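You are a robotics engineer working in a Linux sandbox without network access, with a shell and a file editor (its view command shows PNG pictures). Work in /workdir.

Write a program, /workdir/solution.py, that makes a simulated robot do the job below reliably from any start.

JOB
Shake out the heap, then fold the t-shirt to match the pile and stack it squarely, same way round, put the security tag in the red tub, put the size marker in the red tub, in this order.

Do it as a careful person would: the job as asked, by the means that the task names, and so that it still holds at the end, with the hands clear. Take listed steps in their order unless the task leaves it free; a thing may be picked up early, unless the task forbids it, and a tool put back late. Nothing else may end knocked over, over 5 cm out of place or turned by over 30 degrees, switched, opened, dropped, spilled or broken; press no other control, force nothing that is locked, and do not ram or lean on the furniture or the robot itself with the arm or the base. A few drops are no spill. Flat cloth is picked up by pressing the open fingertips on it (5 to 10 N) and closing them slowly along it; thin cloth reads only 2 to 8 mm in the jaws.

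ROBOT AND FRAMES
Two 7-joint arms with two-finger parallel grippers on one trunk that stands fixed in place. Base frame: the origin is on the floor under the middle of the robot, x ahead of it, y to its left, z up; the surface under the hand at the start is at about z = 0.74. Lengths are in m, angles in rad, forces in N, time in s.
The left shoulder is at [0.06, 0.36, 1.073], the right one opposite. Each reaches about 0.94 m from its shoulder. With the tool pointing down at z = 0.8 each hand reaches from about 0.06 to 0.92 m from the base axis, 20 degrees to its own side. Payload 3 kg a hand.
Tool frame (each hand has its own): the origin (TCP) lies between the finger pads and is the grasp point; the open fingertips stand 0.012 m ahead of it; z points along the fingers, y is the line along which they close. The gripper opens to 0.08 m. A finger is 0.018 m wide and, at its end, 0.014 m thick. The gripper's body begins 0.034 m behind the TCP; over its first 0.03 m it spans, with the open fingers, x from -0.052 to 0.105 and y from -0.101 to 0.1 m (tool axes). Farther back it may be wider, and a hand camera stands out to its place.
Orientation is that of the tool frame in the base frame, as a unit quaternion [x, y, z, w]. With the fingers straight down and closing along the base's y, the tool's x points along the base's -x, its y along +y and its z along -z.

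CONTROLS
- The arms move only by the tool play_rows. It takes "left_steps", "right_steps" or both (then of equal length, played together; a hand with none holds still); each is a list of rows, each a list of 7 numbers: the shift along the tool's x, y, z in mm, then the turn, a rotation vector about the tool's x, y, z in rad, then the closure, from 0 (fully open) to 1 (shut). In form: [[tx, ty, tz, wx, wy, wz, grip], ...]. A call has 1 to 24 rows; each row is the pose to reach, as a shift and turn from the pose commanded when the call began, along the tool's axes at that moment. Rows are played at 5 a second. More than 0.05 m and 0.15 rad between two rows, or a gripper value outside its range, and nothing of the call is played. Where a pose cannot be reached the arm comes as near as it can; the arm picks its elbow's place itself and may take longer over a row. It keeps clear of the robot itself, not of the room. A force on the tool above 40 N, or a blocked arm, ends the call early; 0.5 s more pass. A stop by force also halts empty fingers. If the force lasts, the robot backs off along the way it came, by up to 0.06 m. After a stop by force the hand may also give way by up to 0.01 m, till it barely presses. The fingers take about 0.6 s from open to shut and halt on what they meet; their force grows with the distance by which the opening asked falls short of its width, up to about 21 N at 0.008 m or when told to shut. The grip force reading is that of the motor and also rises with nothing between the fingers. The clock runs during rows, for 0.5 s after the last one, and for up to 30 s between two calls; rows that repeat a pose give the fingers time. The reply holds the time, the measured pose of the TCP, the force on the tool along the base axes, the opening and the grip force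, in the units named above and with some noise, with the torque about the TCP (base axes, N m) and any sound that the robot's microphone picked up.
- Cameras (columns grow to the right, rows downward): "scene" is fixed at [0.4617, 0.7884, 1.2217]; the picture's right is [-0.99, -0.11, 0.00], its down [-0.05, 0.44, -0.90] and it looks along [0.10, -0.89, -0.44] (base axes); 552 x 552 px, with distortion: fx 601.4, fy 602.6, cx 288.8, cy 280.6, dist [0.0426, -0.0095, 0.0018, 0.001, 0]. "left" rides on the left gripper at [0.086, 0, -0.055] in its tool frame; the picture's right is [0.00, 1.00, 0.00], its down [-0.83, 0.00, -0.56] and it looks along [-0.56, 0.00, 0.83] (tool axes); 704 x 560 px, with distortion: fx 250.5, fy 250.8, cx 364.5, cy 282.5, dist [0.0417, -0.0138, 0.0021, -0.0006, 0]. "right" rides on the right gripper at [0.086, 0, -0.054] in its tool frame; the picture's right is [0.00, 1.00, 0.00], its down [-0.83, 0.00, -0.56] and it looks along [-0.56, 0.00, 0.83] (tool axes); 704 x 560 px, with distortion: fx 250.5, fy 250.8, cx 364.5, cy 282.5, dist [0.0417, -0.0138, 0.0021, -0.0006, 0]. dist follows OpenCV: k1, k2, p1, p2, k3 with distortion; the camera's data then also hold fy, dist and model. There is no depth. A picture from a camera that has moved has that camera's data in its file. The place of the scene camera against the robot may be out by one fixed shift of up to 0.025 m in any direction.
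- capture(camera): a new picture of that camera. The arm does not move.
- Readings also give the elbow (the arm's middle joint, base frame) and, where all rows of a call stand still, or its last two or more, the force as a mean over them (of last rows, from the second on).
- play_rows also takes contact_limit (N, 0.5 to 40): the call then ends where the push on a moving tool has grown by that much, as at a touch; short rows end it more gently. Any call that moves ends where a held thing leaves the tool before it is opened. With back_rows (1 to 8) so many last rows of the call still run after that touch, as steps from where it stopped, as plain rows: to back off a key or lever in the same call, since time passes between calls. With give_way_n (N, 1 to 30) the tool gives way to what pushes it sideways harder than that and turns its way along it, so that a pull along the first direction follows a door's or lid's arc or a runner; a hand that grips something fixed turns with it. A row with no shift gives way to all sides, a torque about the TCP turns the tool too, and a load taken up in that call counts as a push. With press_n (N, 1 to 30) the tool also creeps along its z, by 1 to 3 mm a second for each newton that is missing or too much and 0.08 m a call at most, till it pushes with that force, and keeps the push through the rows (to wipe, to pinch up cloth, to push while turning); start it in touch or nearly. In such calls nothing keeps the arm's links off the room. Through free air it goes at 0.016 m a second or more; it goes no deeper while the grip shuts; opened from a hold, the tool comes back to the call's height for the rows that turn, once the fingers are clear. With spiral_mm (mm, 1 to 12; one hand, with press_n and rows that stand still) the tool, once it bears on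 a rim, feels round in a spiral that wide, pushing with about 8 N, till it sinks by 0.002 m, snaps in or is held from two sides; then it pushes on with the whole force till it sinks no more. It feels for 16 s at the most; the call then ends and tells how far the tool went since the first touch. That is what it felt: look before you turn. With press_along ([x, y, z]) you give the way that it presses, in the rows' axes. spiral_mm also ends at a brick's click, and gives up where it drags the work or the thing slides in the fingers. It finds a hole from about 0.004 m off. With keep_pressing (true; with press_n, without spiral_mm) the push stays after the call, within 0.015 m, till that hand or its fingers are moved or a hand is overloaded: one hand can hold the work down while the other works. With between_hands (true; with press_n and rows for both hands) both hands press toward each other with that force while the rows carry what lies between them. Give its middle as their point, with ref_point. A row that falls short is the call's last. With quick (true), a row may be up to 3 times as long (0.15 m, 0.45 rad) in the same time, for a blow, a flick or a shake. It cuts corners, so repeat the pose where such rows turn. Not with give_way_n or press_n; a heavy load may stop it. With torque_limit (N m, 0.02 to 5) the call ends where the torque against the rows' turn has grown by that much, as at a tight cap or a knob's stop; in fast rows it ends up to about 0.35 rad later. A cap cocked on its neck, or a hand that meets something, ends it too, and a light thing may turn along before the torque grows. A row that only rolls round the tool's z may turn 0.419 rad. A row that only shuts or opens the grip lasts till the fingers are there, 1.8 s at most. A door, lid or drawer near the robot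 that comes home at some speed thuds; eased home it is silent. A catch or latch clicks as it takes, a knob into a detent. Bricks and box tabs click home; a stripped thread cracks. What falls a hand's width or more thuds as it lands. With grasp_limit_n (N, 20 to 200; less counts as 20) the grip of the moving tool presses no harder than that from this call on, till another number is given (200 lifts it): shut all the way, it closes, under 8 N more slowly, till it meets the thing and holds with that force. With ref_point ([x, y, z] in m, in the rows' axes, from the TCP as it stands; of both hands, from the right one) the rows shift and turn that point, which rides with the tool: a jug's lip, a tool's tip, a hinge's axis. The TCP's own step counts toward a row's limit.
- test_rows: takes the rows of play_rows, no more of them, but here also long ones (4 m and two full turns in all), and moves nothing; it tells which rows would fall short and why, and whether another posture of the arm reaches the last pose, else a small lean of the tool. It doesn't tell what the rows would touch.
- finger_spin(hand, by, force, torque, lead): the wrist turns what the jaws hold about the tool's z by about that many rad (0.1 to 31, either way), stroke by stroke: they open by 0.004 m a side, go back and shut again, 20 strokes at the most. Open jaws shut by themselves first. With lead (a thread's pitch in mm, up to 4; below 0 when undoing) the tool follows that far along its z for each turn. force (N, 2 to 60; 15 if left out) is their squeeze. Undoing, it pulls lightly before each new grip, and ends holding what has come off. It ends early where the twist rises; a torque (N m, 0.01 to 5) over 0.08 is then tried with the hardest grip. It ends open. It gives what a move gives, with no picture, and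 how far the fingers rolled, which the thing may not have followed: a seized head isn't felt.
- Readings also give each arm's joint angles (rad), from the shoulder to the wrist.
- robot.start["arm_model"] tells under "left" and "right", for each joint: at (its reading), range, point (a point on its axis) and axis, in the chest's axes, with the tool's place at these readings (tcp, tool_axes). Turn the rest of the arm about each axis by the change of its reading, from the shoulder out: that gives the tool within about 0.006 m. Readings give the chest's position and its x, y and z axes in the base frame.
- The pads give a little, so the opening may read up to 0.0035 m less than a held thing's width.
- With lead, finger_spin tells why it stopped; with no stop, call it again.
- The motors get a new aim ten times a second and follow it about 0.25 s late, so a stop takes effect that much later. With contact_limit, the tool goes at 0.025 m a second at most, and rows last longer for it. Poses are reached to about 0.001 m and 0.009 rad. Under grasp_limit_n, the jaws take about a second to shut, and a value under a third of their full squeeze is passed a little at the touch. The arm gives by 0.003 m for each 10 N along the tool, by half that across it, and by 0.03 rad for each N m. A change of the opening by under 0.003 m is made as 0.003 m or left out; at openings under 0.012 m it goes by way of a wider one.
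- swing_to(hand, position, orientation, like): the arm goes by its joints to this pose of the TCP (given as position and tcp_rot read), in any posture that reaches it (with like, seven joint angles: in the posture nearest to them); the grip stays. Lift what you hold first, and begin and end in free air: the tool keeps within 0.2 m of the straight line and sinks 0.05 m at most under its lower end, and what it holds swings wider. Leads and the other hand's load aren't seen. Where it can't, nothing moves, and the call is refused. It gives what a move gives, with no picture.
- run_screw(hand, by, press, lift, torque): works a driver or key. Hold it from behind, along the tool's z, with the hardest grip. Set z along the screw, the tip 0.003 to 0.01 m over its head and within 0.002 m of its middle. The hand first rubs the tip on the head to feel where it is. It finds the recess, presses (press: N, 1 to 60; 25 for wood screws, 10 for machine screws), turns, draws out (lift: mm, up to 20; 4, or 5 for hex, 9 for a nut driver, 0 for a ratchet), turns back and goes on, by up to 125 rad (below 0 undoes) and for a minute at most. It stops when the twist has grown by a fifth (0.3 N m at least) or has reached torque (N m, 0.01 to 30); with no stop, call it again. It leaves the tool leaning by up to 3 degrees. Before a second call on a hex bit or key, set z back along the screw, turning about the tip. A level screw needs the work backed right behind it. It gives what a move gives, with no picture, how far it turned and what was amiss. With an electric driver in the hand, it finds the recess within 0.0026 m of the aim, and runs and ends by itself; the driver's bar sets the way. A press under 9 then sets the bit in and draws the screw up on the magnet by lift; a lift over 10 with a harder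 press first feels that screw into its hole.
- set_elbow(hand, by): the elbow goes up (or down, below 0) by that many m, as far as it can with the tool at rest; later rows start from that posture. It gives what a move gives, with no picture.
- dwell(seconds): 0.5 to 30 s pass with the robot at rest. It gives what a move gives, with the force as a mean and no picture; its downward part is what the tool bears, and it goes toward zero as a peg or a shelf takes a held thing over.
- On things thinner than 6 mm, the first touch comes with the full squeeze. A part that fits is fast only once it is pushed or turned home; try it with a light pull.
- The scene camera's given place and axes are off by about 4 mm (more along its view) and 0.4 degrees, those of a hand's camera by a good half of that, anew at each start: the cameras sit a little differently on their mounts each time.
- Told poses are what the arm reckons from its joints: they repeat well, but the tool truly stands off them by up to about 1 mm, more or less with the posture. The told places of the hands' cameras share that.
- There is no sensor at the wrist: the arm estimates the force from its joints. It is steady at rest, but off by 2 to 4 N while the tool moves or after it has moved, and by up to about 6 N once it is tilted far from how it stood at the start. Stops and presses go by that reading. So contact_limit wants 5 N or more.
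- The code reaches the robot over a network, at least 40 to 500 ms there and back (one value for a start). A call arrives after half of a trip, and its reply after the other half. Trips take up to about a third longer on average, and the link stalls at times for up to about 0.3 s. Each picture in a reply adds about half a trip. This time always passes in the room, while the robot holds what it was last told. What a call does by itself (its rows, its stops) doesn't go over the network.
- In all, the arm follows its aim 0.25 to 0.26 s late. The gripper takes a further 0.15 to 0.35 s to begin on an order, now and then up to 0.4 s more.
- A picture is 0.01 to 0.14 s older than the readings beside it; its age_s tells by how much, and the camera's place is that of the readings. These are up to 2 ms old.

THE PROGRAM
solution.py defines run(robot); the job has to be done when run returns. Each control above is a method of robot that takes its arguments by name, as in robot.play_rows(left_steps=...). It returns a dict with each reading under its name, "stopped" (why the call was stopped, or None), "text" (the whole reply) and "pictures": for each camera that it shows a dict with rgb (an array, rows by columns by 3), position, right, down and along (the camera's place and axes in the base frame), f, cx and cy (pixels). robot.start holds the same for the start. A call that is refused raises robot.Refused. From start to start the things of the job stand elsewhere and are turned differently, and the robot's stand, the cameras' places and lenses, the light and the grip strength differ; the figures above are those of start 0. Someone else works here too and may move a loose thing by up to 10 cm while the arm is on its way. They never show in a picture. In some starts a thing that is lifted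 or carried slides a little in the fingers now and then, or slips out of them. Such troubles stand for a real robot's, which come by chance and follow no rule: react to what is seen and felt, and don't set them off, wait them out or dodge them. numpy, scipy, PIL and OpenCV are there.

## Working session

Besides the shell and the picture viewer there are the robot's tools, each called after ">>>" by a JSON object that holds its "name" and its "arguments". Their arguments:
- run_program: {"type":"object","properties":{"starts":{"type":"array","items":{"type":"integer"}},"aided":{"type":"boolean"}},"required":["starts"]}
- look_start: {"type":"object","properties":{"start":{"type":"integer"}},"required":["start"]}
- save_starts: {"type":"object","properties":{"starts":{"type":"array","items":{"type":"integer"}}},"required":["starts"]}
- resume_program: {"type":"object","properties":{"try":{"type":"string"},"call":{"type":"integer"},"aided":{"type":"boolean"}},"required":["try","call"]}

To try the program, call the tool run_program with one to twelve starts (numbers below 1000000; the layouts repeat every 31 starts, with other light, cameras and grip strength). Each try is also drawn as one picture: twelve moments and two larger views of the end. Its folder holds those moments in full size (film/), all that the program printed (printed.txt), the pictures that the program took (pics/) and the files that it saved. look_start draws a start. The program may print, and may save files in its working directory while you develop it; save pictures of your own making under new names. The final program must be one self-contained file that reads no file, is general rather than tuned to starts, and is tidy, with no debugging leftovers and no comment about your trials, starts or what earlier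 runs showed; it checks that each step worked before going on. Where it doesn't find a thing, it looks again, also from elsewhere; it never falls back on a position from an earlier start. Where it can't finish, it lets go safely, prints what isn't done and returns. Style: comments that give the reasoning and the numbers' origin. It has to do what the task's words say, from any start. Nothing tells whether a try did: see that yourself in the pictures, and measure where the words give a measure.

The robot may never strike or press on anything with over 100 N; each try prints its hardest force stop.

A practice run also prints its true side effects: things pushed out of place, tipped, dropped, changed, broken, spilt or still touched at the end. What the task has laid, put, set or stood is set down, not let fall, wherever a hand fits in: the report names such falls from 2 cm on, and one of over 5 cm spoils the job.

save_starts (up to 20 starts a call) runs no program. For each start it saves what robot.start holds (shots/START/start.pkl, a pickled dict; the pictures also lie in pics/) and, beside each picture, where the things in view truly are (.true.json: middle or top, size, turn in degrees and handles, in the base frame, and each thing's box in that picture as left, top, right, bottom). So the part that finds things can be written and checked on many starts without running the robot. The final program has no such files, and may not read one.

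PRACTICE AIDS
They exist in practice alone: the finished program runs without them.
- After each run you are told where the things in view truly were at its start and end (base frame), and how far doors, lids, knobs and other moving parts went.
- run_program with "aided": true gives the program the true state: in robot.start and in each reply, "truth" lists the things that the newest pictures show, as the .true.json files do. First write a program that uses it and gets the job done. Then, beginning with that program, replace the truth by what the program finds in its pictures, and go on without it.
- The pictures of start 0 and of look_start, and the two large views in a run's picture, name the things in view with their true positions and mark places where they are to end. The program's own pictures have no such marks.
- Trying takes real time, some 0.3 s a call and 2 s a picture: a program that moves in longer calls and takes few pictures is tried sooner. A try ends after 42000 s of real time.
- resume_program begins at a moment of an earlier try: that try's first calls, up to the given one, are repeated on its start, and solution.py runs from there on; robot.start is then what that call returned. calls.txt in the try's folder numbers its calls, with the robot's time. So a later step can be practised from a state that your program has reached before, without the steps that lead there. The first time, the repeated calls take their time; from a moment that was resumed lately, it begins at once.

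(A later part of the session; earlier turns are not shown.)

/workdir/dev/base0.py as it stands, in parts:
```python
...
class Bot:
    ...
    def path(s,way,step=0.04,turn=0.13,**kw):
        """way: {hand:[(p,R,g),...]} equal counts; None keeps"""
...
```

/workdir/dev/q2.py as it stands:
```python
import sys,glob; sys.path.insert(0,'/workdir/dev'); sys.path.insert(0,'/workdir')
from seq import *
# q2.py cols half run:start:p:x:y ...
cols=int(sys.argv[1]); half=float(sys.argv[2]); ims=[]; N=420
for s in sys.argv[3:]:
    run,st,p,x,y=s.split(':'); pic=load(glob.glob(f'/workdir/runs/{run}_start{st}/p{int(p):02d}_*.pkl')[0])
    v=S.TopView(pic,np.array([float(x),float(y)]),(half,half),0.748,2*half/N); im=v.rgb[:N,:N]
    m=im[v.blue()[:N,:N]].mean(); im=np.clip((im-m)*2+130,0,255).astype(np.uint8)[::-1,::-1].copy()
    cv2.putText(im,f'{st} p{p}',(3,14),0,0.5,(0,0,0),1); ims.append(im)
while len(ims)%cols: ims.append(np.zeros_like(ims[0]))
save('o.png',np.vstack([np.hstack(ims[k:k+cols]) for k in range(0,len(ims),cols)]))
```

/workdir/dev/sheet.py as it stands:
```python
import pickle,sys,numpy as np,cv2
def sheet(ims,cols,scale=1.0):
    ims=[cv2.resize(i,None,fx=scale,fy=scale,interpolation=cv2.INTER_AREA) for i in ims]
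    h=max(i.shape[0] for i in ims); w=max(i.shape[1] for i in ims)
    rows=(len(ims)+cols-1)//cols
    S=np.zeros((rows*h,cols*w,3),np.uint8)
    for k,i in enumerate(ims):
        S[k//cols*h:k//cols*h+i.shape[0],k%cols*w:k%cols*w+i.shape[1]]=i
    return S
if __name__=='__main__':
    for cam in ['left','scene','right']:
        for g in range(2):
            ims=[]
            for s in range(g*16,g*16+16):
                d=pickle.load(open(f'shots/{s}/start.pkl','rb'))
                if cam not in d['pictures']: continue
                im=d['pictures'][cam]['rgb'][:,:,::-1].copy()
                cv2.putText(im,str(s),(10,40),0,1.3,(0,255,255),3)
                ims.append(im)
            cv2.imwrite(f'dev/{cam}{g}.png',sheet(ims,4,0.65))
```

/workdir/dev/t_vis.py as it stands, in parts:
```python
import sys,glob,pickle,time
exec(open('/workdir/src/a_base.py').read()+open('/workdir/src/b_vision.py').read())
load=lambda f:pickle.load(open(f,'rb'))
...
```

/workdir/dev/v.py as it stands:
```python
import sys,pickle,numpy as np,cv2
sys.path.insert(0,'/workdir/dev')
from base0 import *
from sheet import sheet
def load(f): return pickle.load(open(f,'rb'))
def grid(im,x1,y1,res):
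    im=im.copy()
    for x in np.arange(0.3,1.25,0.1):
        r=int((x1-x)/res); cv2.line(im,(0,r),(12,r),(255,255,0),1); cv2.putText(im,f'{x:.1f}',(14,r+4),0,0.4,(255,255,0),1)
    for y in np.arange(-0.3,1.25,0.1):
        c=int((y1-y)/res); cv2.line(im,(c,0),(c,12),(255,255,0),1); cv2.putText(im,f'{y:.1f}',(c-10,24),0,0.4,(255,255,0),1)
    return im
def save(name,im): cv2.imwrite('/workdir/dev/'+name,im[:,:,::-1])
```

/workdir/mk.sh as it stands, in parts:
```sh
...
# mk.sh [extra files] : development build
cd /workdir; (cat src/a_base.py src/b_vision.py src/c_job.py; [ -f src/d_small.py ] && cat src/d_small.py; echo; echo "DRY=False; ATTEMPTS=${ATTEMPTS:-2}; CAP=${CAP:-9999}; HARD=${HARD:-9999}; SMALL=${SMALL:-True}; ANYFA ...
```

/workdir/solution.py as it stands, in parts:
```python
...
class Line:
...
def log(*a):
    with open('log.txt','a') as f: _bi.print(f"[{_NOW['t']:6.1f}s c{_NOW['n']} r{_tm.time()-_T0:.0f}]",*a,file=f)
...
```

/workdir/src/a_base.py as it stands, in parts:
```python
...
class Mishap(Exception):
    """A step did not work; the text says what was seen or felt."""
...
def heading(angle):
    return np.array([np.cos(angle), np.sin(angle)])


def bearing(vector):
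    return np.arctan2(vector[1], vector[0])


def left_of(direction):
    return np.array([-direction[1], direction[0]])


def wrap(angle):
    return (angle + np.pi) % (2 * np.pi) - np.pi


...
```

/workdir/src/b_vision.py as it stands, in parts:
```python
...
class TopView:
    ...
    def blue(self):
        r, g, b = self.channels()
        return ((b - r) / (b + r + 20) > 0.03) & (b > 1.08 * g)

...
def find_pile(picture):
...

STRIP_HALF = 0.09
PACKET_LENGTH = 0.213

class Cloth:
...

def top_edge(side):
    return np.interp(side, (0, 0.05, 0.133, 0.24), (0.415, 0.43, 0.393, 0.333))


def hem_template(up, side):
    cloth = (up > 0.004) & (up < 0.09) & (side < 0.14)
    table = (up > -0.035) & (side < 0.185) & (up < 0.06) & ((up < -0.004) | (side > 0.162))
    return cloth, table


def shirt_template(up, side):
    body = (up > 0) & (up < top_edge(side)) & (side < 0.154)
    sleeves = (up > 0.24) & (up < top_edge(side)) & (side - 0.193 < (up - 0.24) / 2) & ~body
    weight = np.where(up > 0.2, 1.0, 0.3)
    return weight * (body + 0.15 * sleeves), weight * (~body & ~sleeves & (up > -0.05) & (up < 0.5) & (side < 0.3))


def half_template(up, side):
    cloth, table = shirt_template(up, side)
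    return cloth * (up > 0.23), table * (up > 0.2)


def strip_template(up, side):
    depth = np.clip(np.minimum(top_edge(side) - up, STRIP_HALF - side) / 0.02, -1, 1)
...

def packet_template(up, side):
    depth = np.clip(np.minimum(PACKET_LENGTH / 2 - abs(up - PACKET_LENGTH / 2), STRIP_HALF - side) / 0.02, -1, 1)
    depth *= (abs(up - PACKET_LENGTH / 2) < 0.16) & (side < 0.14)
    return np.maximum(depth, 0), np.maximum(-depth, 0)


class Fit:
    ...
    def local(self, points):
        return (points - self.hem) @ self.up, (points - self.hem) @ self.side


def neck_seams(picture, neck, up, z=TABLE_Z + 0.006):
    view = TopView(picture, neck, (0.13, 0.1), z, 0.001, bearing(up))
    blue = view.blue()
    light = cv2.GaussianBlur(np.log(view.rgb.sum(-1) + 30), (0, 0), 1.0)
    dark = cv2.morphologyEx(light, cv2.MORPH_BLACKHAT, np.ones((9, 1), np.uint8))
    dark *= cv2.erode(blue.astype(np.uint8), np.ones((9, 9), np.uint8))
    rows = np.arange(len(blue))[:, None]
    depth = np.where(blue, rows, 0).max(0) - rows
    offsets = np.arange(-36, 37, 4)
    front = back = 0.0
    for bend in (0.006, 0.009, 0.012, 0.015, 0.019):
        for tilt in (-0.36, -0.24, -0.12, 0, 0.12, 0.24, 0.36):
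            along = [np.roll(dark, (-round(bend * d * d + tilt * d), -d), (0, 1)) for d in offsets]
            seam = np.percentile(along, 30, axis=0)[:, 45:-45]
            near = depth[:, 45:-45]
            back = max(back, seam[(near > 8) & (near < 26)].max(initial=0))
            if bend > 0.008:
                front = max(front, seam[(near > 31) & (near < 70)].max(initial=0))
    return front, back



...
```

View /workdir/dev/o.png

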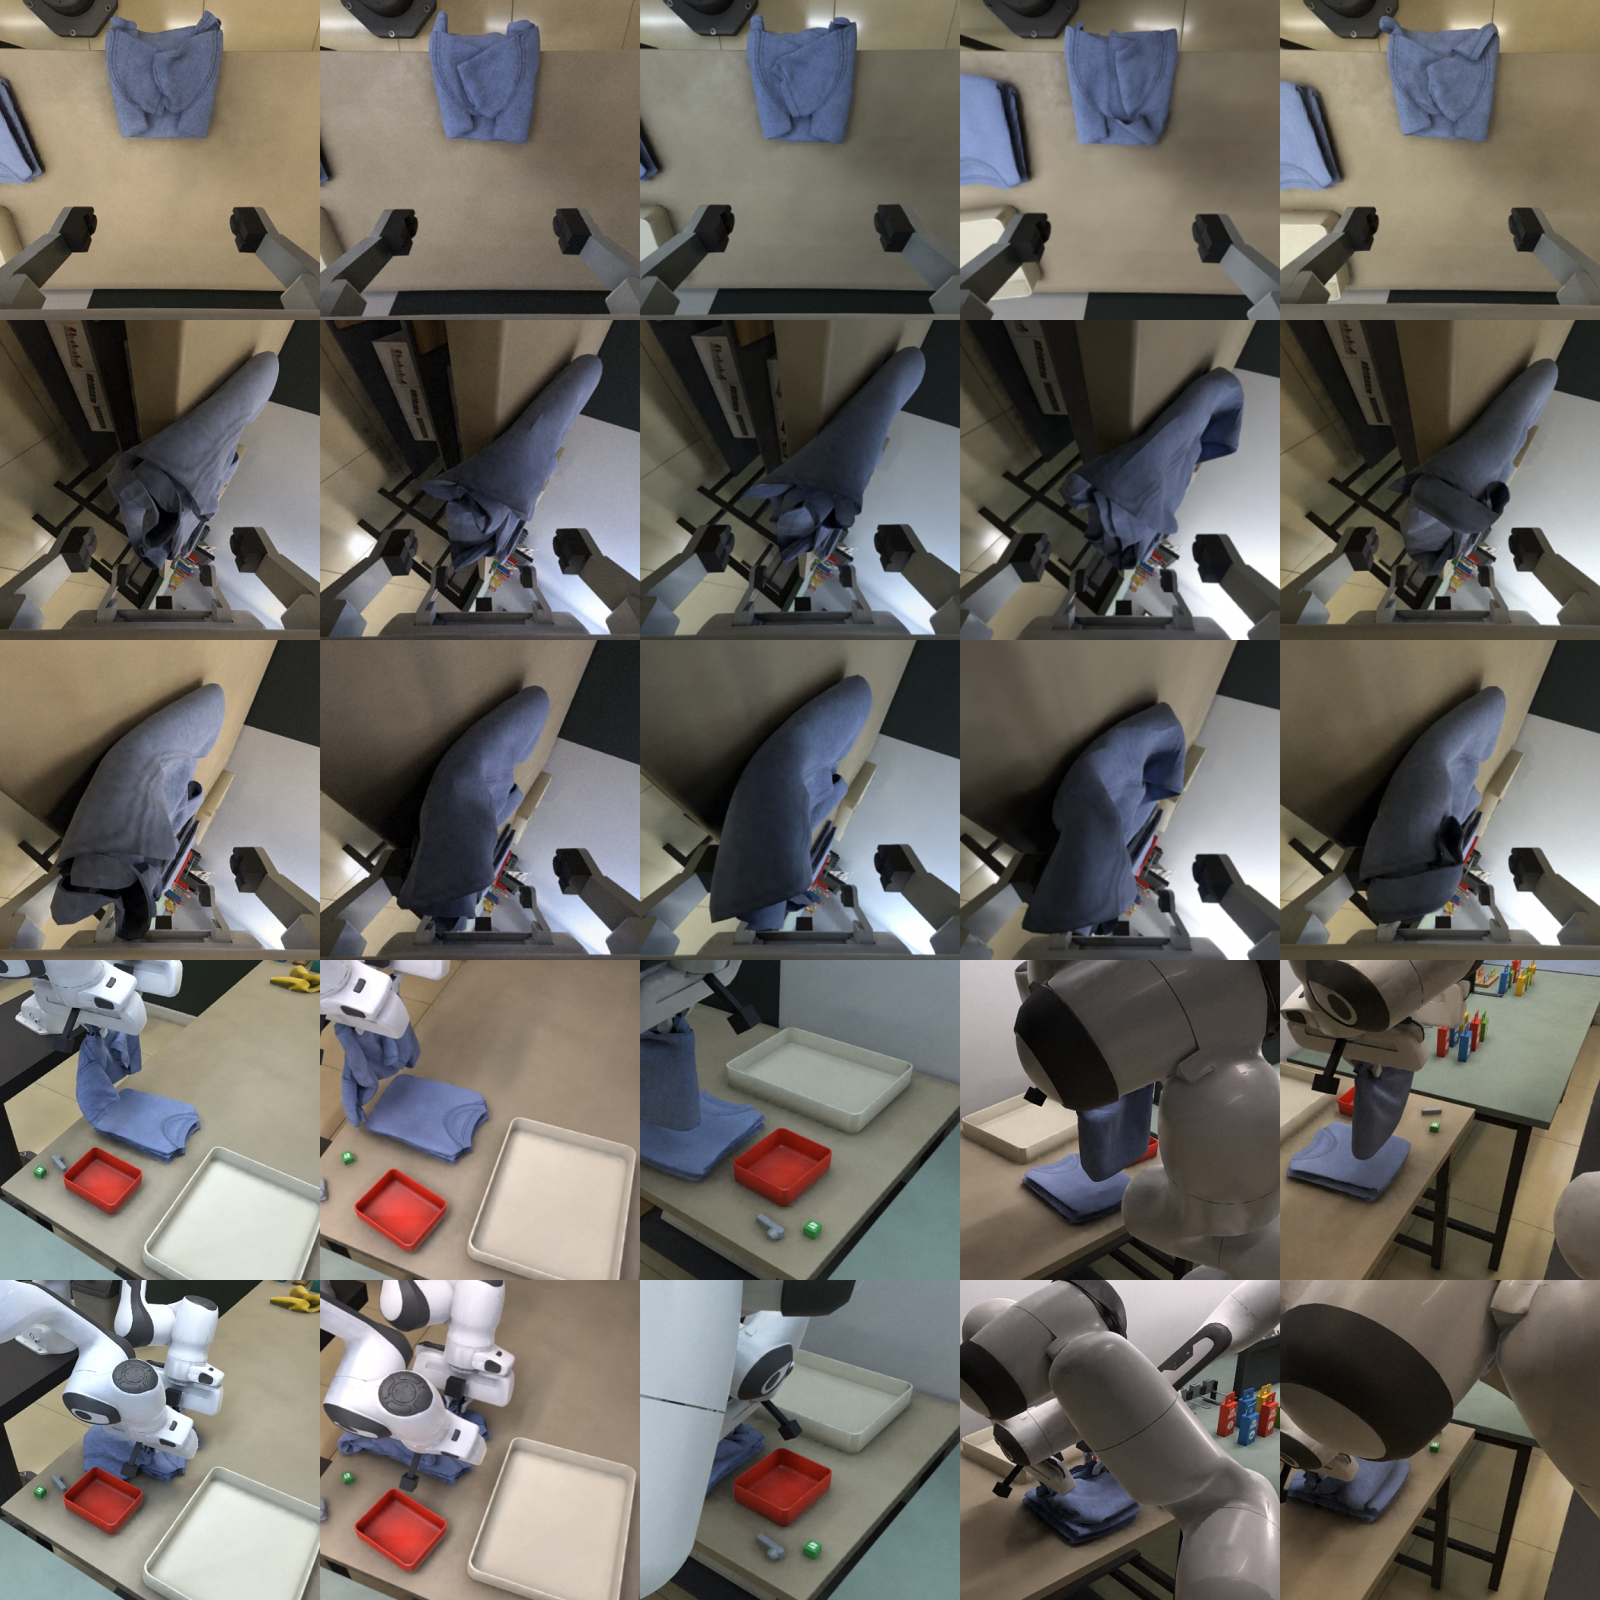

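```bash
cd /workdir && cat > dev/half.py <<'E'
import sys,glob,re,pickle,numpy as np
sys.path.insert(0,'/workdir')
from solution import *
L=Line([0.70,0.25],2.678,0,skew=0.3)
for st in sys.argv[2].split(','):
    d=f'/workdir/runs/{sys.argv[1]}_start{st}'
    n=0
    for l in open(d+'/log.txt'):
        w=l.split('] ',1)[-1]
        if w.startswith('picture'): n=int(w.split()[1]); continue
        if w.startswith('fit') or w.startswith('profile'):
            p=pickle.load(open(glob.glob(f'{d}/p{n:02d}_*.pkl')[0],'rb'))
            t=[t for t in p['truth'] if t['name']=='blue t-shirt']
            if t:
                C=np.array(t[0]['own_corners']+[t[0]['neck']])
                R=np.stack([(C[:,:2]-L.far)@L.inward,(C[:,:2]-L.far)@L.across,C[:,2]],1)
                print(st,n,' '.join(f'({a:.3f},{b:.3f},{c:.3f})' for a,b,c in R[[0,1,4]]),w.strip()[:36])
E
python3 dev/half.py 040 62,64,69,78,82; python3 dev/q2.py 3 0.26 040:62:12:0.53:0.5 040:64:12:0.53:0.5 040:69:12:0.53:0.5 040:69:14:0.53:0.5 040:78:14:0.53:0.52 040:82:12:0.53:0.5
```

```text
62 11 (0.348,-0.003,0.700) (0.381,0.278,0.742) (0.377,0.144,0.742) fit 0.051 [0.427 0.539] -0.37 area 0
62 12 (0.316,-0.018,0.740) (0.388,0.268,0.742) (0.357,0.137,0.742) fit 0.075 [0.435 0.528] -0.25 area 0
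62 14 (0.348,0.092,0.766) (0.388,0.267,0.742) (0.358,0.135,0.742) profile 1 0.139 [-100, -100, 79, 91,
62 15 (0.349,0.101,0.765) (0.368,0.221,0.784) (0.359,0.144,0.742) profile -1 0.103 [-100, -100, 100, 1
64 11 (0.349,0.012,0.684) (0.378,0.296,0.751) (0.378,0.131,0.742) fit 0.073 [0.419 0.526] -0.32 area 0
64 12 (0.332,-0.008,0.723) (0.392,0.286,0.751) (0.358,0.124,0.742) fit 0.073 [0.423 0.505] -0.15 area 0
64 14 (0.356,0.027,0.758) (0.390,0.277,0.751) (0.356,0.115,0.742) profile 1 0.143 [-100, -100, 88, 96,
64 15 (0.356,0.031,0.761) (0.363,0.175,0.756) (0.358,0.122,0.742) profile -1 0.133 [-100, -100, 84, 90
69 12 (0.350,0.009,0.690) (0.379,0.290,0.752) (0.383,0.123,0.736) fit 0.07 [0.415 0.53 ] -0.32 area 0.
69 13 (0.333,-0.008,0.732) (0.393,0.282,0.751) (0.363,0.116,0.742) fit 0.113 [0.417 0.511] -0.2 area 0.
69 14 (0.305,-0.006,0.742) (0.410,0.275,0.751) (0.353,0.114,0.742) fit 0.114 [0.425 0.505] -0.02 area 0
69 16 (0.331,0.036,0.754) (0.407,0.268,0.751) (0.351,0.107,0.742) profile 1 0.153 [-100, -100, 85, 95,
69 17 (0.335,0.043,0.756) (0.373,0.176,0.760) (0.355,0.118,0.742) profile -1 0.166 [-100, -100, 86, 92
78 12 (0.346,-0.003,0.712) (0.364,0.305,0.744) (0.385,0.125,0.738) fit 0.057 [0.411 0.526] -0.32 area 0
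78 13 (0.307,0.001,0.743) (0.381,0.306,0.744) (0.361,0.127,0.742) fit 0.07 [0.429 0.523] -0.2 area 0.0
78 14 (0.282,0.031,0.743) (0.417,0.315,0.744) (0.360,0.144,0.742) fit 0.069 [0.437 0.535] 0.03 area 0.
78 16 (0.320,0.098,0.766) (0.414,0.309,0.744) (0.358,0.137,0.742) profile 1 0.144 [-100, -100, 90, 92,
78 17 (0.321,0.101,0.767) (0.345,0.138,0.762) (0.362,0.142,0.742) profile -1 0.107 [-100, -100, 83, 99
82 11 (0.344,0.018,0.680) (0.369,0.295,0.741) (0.369,0.119,0.742) fit 0.071 [0.419 0.522] -0.32 area 0
82 12 (0.326,-0.005,0.716) (0.373,0.288,0.741) (0.344,0.114,0.742) fit 0.074 [0.436 0.502] -0.17 area 0
82 14 (0.318,-0.002,0.764) (0.375,0.284,0.741) (0.343,0.109,0.742) profile 1 0.137 [-100, -100, 19, 96,
82 15 (0.320,0.004,0.763) (0.300,0.187,0.772) (0.346,0.117,0.742) profile -1 0.123 [-100, -100, 88, 96
```

View /workdir/dev/o.png

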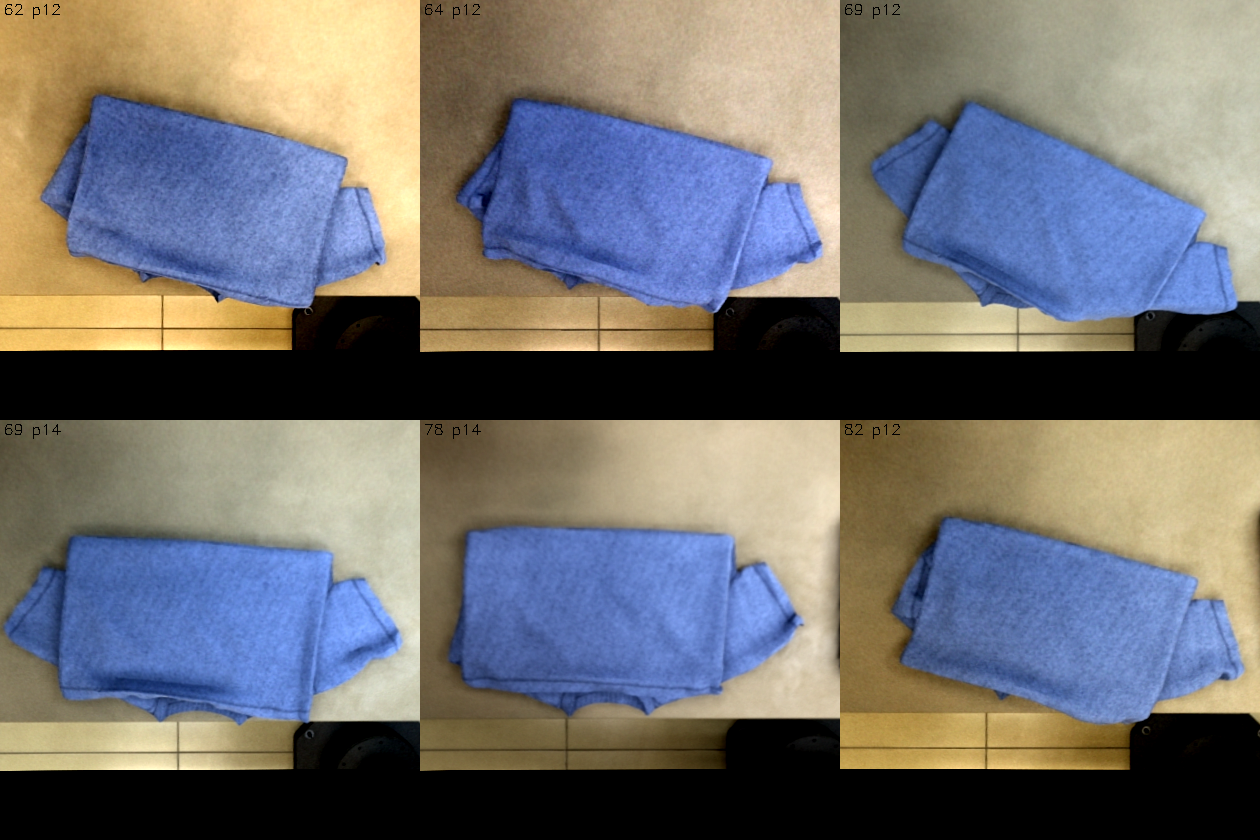

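```bash
cd /workdir && cat dev/seq.py | head -40; python3 - <<'E'
import sys,glob; sys.path.insert(0,'dev'); sys.path.insert(0,'.')
from seq import *
rows=[]
for st,n in ((62,9),(78,10),(82,9)):
    ims=[load(glob.glob(f'runs/040_start{st}/p{k:02d}_*.pkl')[0])['rgb'] for k in (n,n+1)]
    rows.append(cv2.resize(np.hstack(ims),None,fx=0.8,fy=0.8,interpolation=cv2.INTER_AREA))
save('o.png',np.vstack(rows))
E
```

```text
import sys,glob,re; sys.path.insert(0,'/workdir/dev'); sys.path.insert(0,'/workdir')
from v import load,save
import numpy as np,cv2,solution as S
# seq.py run:start[:first] ... : every picture as a 330 px tile (top views for the left camera, shirt-centred crops for the scene)
COL=[(255,0,0),(255,128,0),(0,255,0),(0,255,255),(255,255,0)]
def tile(f,pile):
    p=load(f); t=[t for t in (p.get('truth') or []) if t['name']=='blue t-shirt']; N=330
    if 'scene' in f or 'right' in f:
        c=np.array([*pile[:2],0.88 if t and t[0]['top_z']>0.9 else 0.78]); uv=S.project(p,c); h=int(p['f']*(0.21 if c[2]>0.8 else 0.17)/np.linalg.norm(c-p['position']))
        im=cv2.resize(cv2.getRectSubPix(p['rgb'],(2*h,2*h),tuple(map(float,uv))),(N,N),interpolation=cv2.INTER_CUBIC)
    else:
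        onpile=abs(p['position'][1]-pile[1])<0.1
        c,half,z=(pile[:2],0.165,0.797) if onpile else ((0.63,0.5),0.265,0.745)
        v=S.TopView(p,np.array(c),(half,half),z,2*half/N); im=v.rgb.astype(np.uint8).copy()[:N,:N].copy()
        px=lambda q:tuple(int(k) for k in ((np.array(q[:2])-v.xy[0,0])/v.cell)[::-1])
        if onpile:
            a=S.heading(pile[2]); b=S.left_of(a)
            cv2.polylines(im,[np.array([px(pile[:2]+i*0.1145*a+j*0.0945*b) for i,j in((-1,-1),(-1,1),(1,1),(1,-1))])],True,(255,255,255),1)
            if t: cv2.polylines(im,[np.array([px(q) for q in t[0]['corners']])],True,(255,0,0),1)
        if t:
            for k,q in enumerate(t[0]['own_corners']+[t[0]['neck']]): cv2.circle(im,px(q),3,COL[k],-1)
        im=im[::-1,::-1].copy()
    cv2.putText(im,f.split('/')[-2].replace('_start',':')+' '+f.split('/')[-1][:3],(3,14),0,0.45,(0,0,0),1); return im
def pile_truth(st):
    import json
    T=[t for f in glob.glob(f'/workdir/shots/{int(st)%31}/pics/*.true.json') for t in (lambda j:j if isinstance(j,list) else j.get('things',j))(json.load(open(f))) if t['name']=='folded blue t-shirt']
    t=max(T,key=lambda t:t['centre'][2]); return np.array([*t['centre'][:2],S.wrap(2*np.radians(t['yaw']+90))/2])
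if __name__=='__main__':
    cols=int(sys.argv[1]); ims=[]
    for s in sys.argv[2:]:
        run,sts,*first=s.split(':')
        for st in sts.split(','):
            al=sorted(glob.glob(f'/workdir/runs/{run}_start{st}/p*_*.pkl'))
            if first: al=eval('np.array(al)['+(first[0].replace('~',':') if '~' in first[0] else '['+first[0]+']')+']')
            ims+=[tile(f,pile_truth(st)) for f in al]
            while len(ims)%cols and len(al)>1: ims.append(np.zeros_like(ims[0]))
    while len(ims)%cols: ims.append(np.zeros_like(ims[0]))
    save('o.png',np.vstack([np.hstack(ims[k:k+cols]) for k in range(0,len(ims),cols)]))
```

View /workdir/dev/o.png

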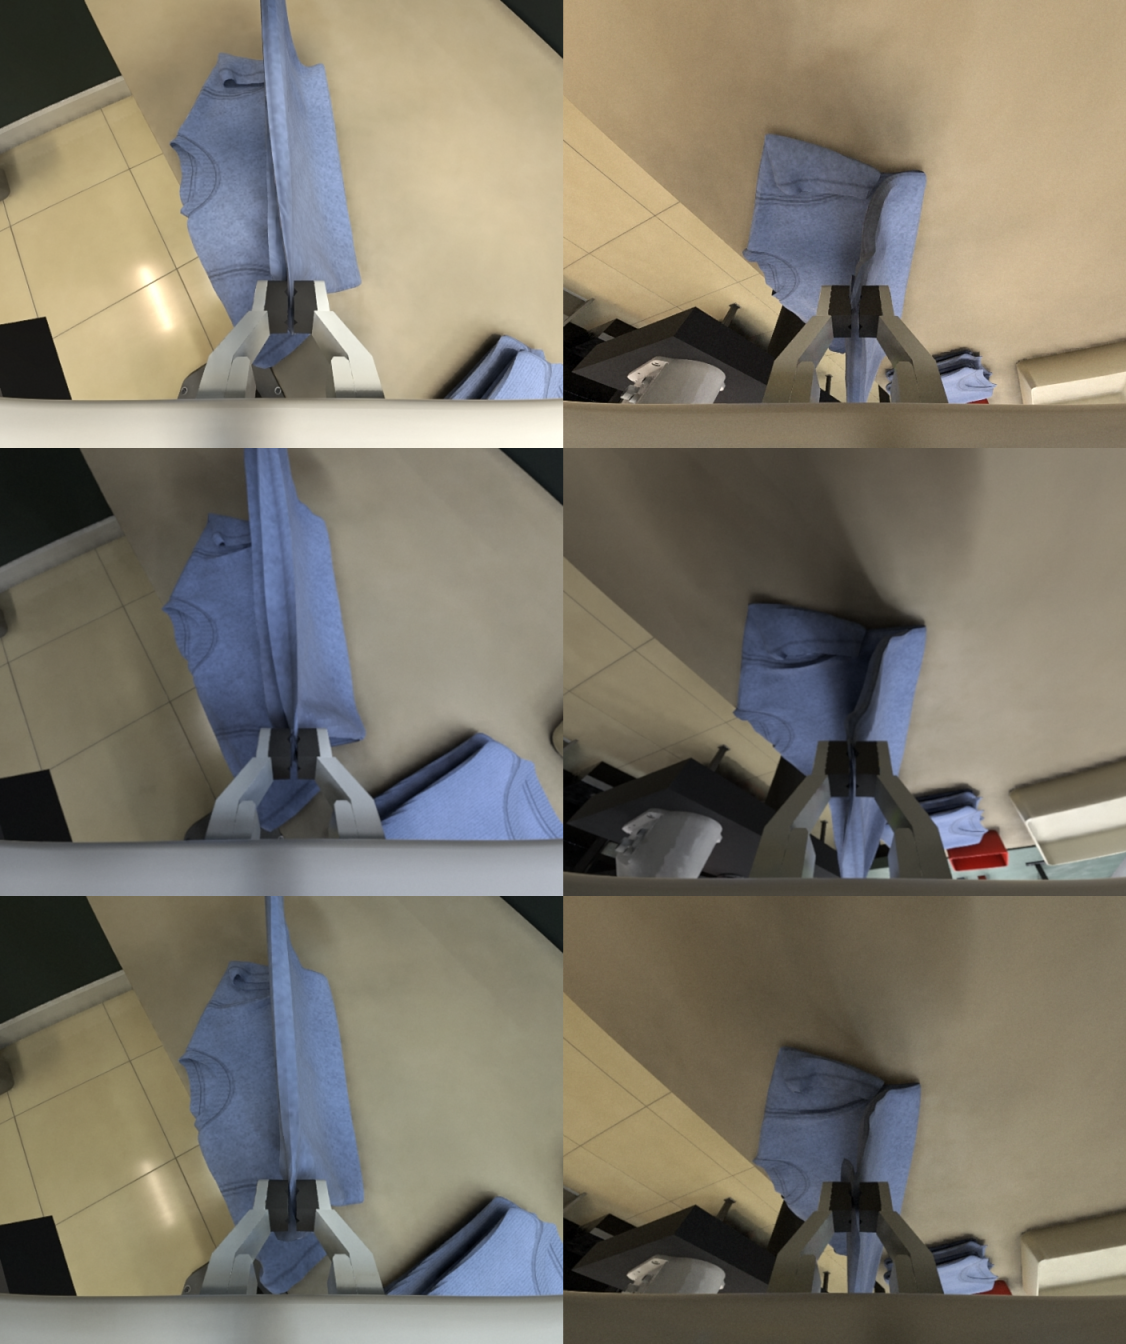

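```bash
cd /workdir && cp src/c_job.py dev/c_job_040.py && python3 - <<'E'
s=open('src/b_vision.py').read()
a=s.index('def shirt_template'); b=s.index('def packet_template')
s=s[:a]+'''def half_template(up, side):
    depth = np.clip(np.minimum(up, BODY_HALF - side) / 0.02, -1, 1) * ((abs(up) < 0.04) & (side < 0.2))
    return np.maximum(depth, 0) + 0.2 * ((up > 0.04) & (up < 0.17) & (side < 0.12)), np.maximum(-depth, 0)


'''+s[b:]
a=s.index('def top_edge'); b=s.index('def hem_template')
s=s[:a]+s[b:]
s=s.replace('STRIP_HALF = 0.09\nPACKET_LENGTH = 0.213','BODY_HALF = 0.158\nPACKET_HALF = 0.09\nPACKET_LENGTH = 0.22').replace('STRIP_HALF','PACKET_HALF')
s=s.replace('''def neck_seams(''','''def find_neck(picture, near, up):
    view = TopView(picture, near, (0.09, 0.12), angle=bearing(up))
    blobs = view.blobs(view.blue(), 0.005)
    if not blobs:
        raise Mishap("the collar is not in view")
    points = view.xy[blobs[0]]
    tip = points[np.argmax(points @ (up - 0.15 * left_of(up)))]
    return tip - 0.018 * up + 0.05 * left_of(up)


def neck_seams(''')
open('src/b_vision.py','w').write(s)
E
cat > dev/mid.py <<'E'
import sys,glob,pickle; sys.path.insert(0,'/workdir'); sys.path.insert(0,'/workdir/dev')
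exec(open('/workdir/src/a_base.py').read()); exec(open('/workdir/src/b_vision.py').read())
from v import save
up=heading(2.678); ac=left_of(-up); near=np.array([0.7,0.25])+0.385*up+0.138*ac
ims=[]
for f in sorted(glob.glob(f'/workdir/runs/{sys.argv[1]}_start*/p*_right.pkl')):
    p=pickle.load(open(f,'rb'))
    if p['position'][1]<0.25: continue
    t=[t for t in p['truth'] or [] if t['name']=='blue t-shirt']
    n=find_neck(p,near,up)
    if t:
        C=np.array(t[0]['own_corners']+[t[0]['neck']])[:,:2]; e=n-C[4]; face='up' if C[0,1]<C[1,1] else 'down'
    else: e=n-near; face='?'
    print(f[14:-10],face,round(e@up,3),round(e@ac,3),np.round(neck_seams(p,n-0.02*up,up),3))
    v=TopView(p,near-0.04*up,(0.1,0.2),angle=2.678,cell=0.0014); im=v.rgb.astype(np.uint8).copy()
    cv2.circle(im,tuple(int(k) for k in ((n-v.xy[0,0])@v.axes.T/v.cell)[::-1]),2,(255,0,0),-1); cv2.putText(im,f[18:-10],(2,12),0,0.4,(255,255,255)); ims.append(im)
while len(ims)%5: ims.append(ims[0]*0)
save('o.png',np.vstack([np.hstack(ims[k:k+5]) for k in range(0,len(ims),5)]))
E
python3 dev/mid.py 040
python3 - <<'E'
import sys,glob,pickle; sys.path.insert(0,'/workdir'); sys.path.insert(0,'/workdir/dev')
exec(open('/workdir/src/a_base.py').read()); exec(open('/workdir/src/b_vision.py').read())
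for st,ns in ((62,(11,12)),(64,(11,12)),(69,(12,13,14)),(78,(12,13,14)),(82,(11,12))):
    d=f'runs/040_start{st}'
    pile=None
    for k in (2,1):
        pile=pile or find_pile(pickle.load(open(f'{d}/p0{k}_left.pkl','rb')))
    for n in ns:
        p=pickle.load(open(f'{d}/p{n}_left.pkl','rb')); c=Cloth(p,pile,0.42)
        f=Fit(c,half_template,np.pi+np.arange(-0.7,0.4,0.02),0.08)
        t=[t for t in p['truth'] if t['name']=='blue t-shirt'][0]
        u,s=f.local(c.points)
        print(st,n,round(f.misfit,3),round(wrap(bearing(f.up)-np.pi),2),np.round(f.local(np.array(t['neck'][:2])),3),round(u.max(),3),np.round([s[u<0.025].min(),s[u<0.025].max()],3))
E
```

```text
040_start62/p09 up -0.001 0.01 [0.091 0.061]
040_start64/p09 up -0.006 0.011 [0.075 0.035]
040_start69/p10 up 0.0 0.004 [0.071 0.016]
040_start78/p10 up 0.002 0.009 [0.076 0.044]
040_start82/p09 up -0.004 0.005 [0.084 0.065]
62 11 0.008 -0.42 [ 0.202 -0.006] 0.211 [-0.163  0.161]
62 12 0.004 -0.24 [0.201 0.001] 0.215 [-0.162  0.163]
64 11 0.019 -0.42 [0.208 0.009] 0.22 [-0.161  0.174]
64 12 0.016 -0.2 [0.207 0.004] 0.222 [-0.165  0.17 ]
69 12 0.012 -0.42 [0.205 0.004] 0.229 [-0.166  0.167]
69 13 0.014 -0.22 [0.206 0.008] 0.228 [-0.167  0.167]
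69 14 0.011 -0.04 [0.205 0.011] 0.226 [-0.165  0.168]
78 12 0.013 -0.46 [0.213 0.019] 0.233 [-0.163  0.17 ]
78 13 0.012 -0.24 [0.213 0.019] 0.235 [-0.168  0.168]
78 14 0.015 -0.02 [0.214 0.023] 0.233 [-0.165  0.171]
82 11 0.028 -0.42 [0.199 0.011] 0.207 [-0.16   0.169]
82 12 0.024 -0.2 [0.197 0.01 ] 0.214 [-0.161  0.168]
```

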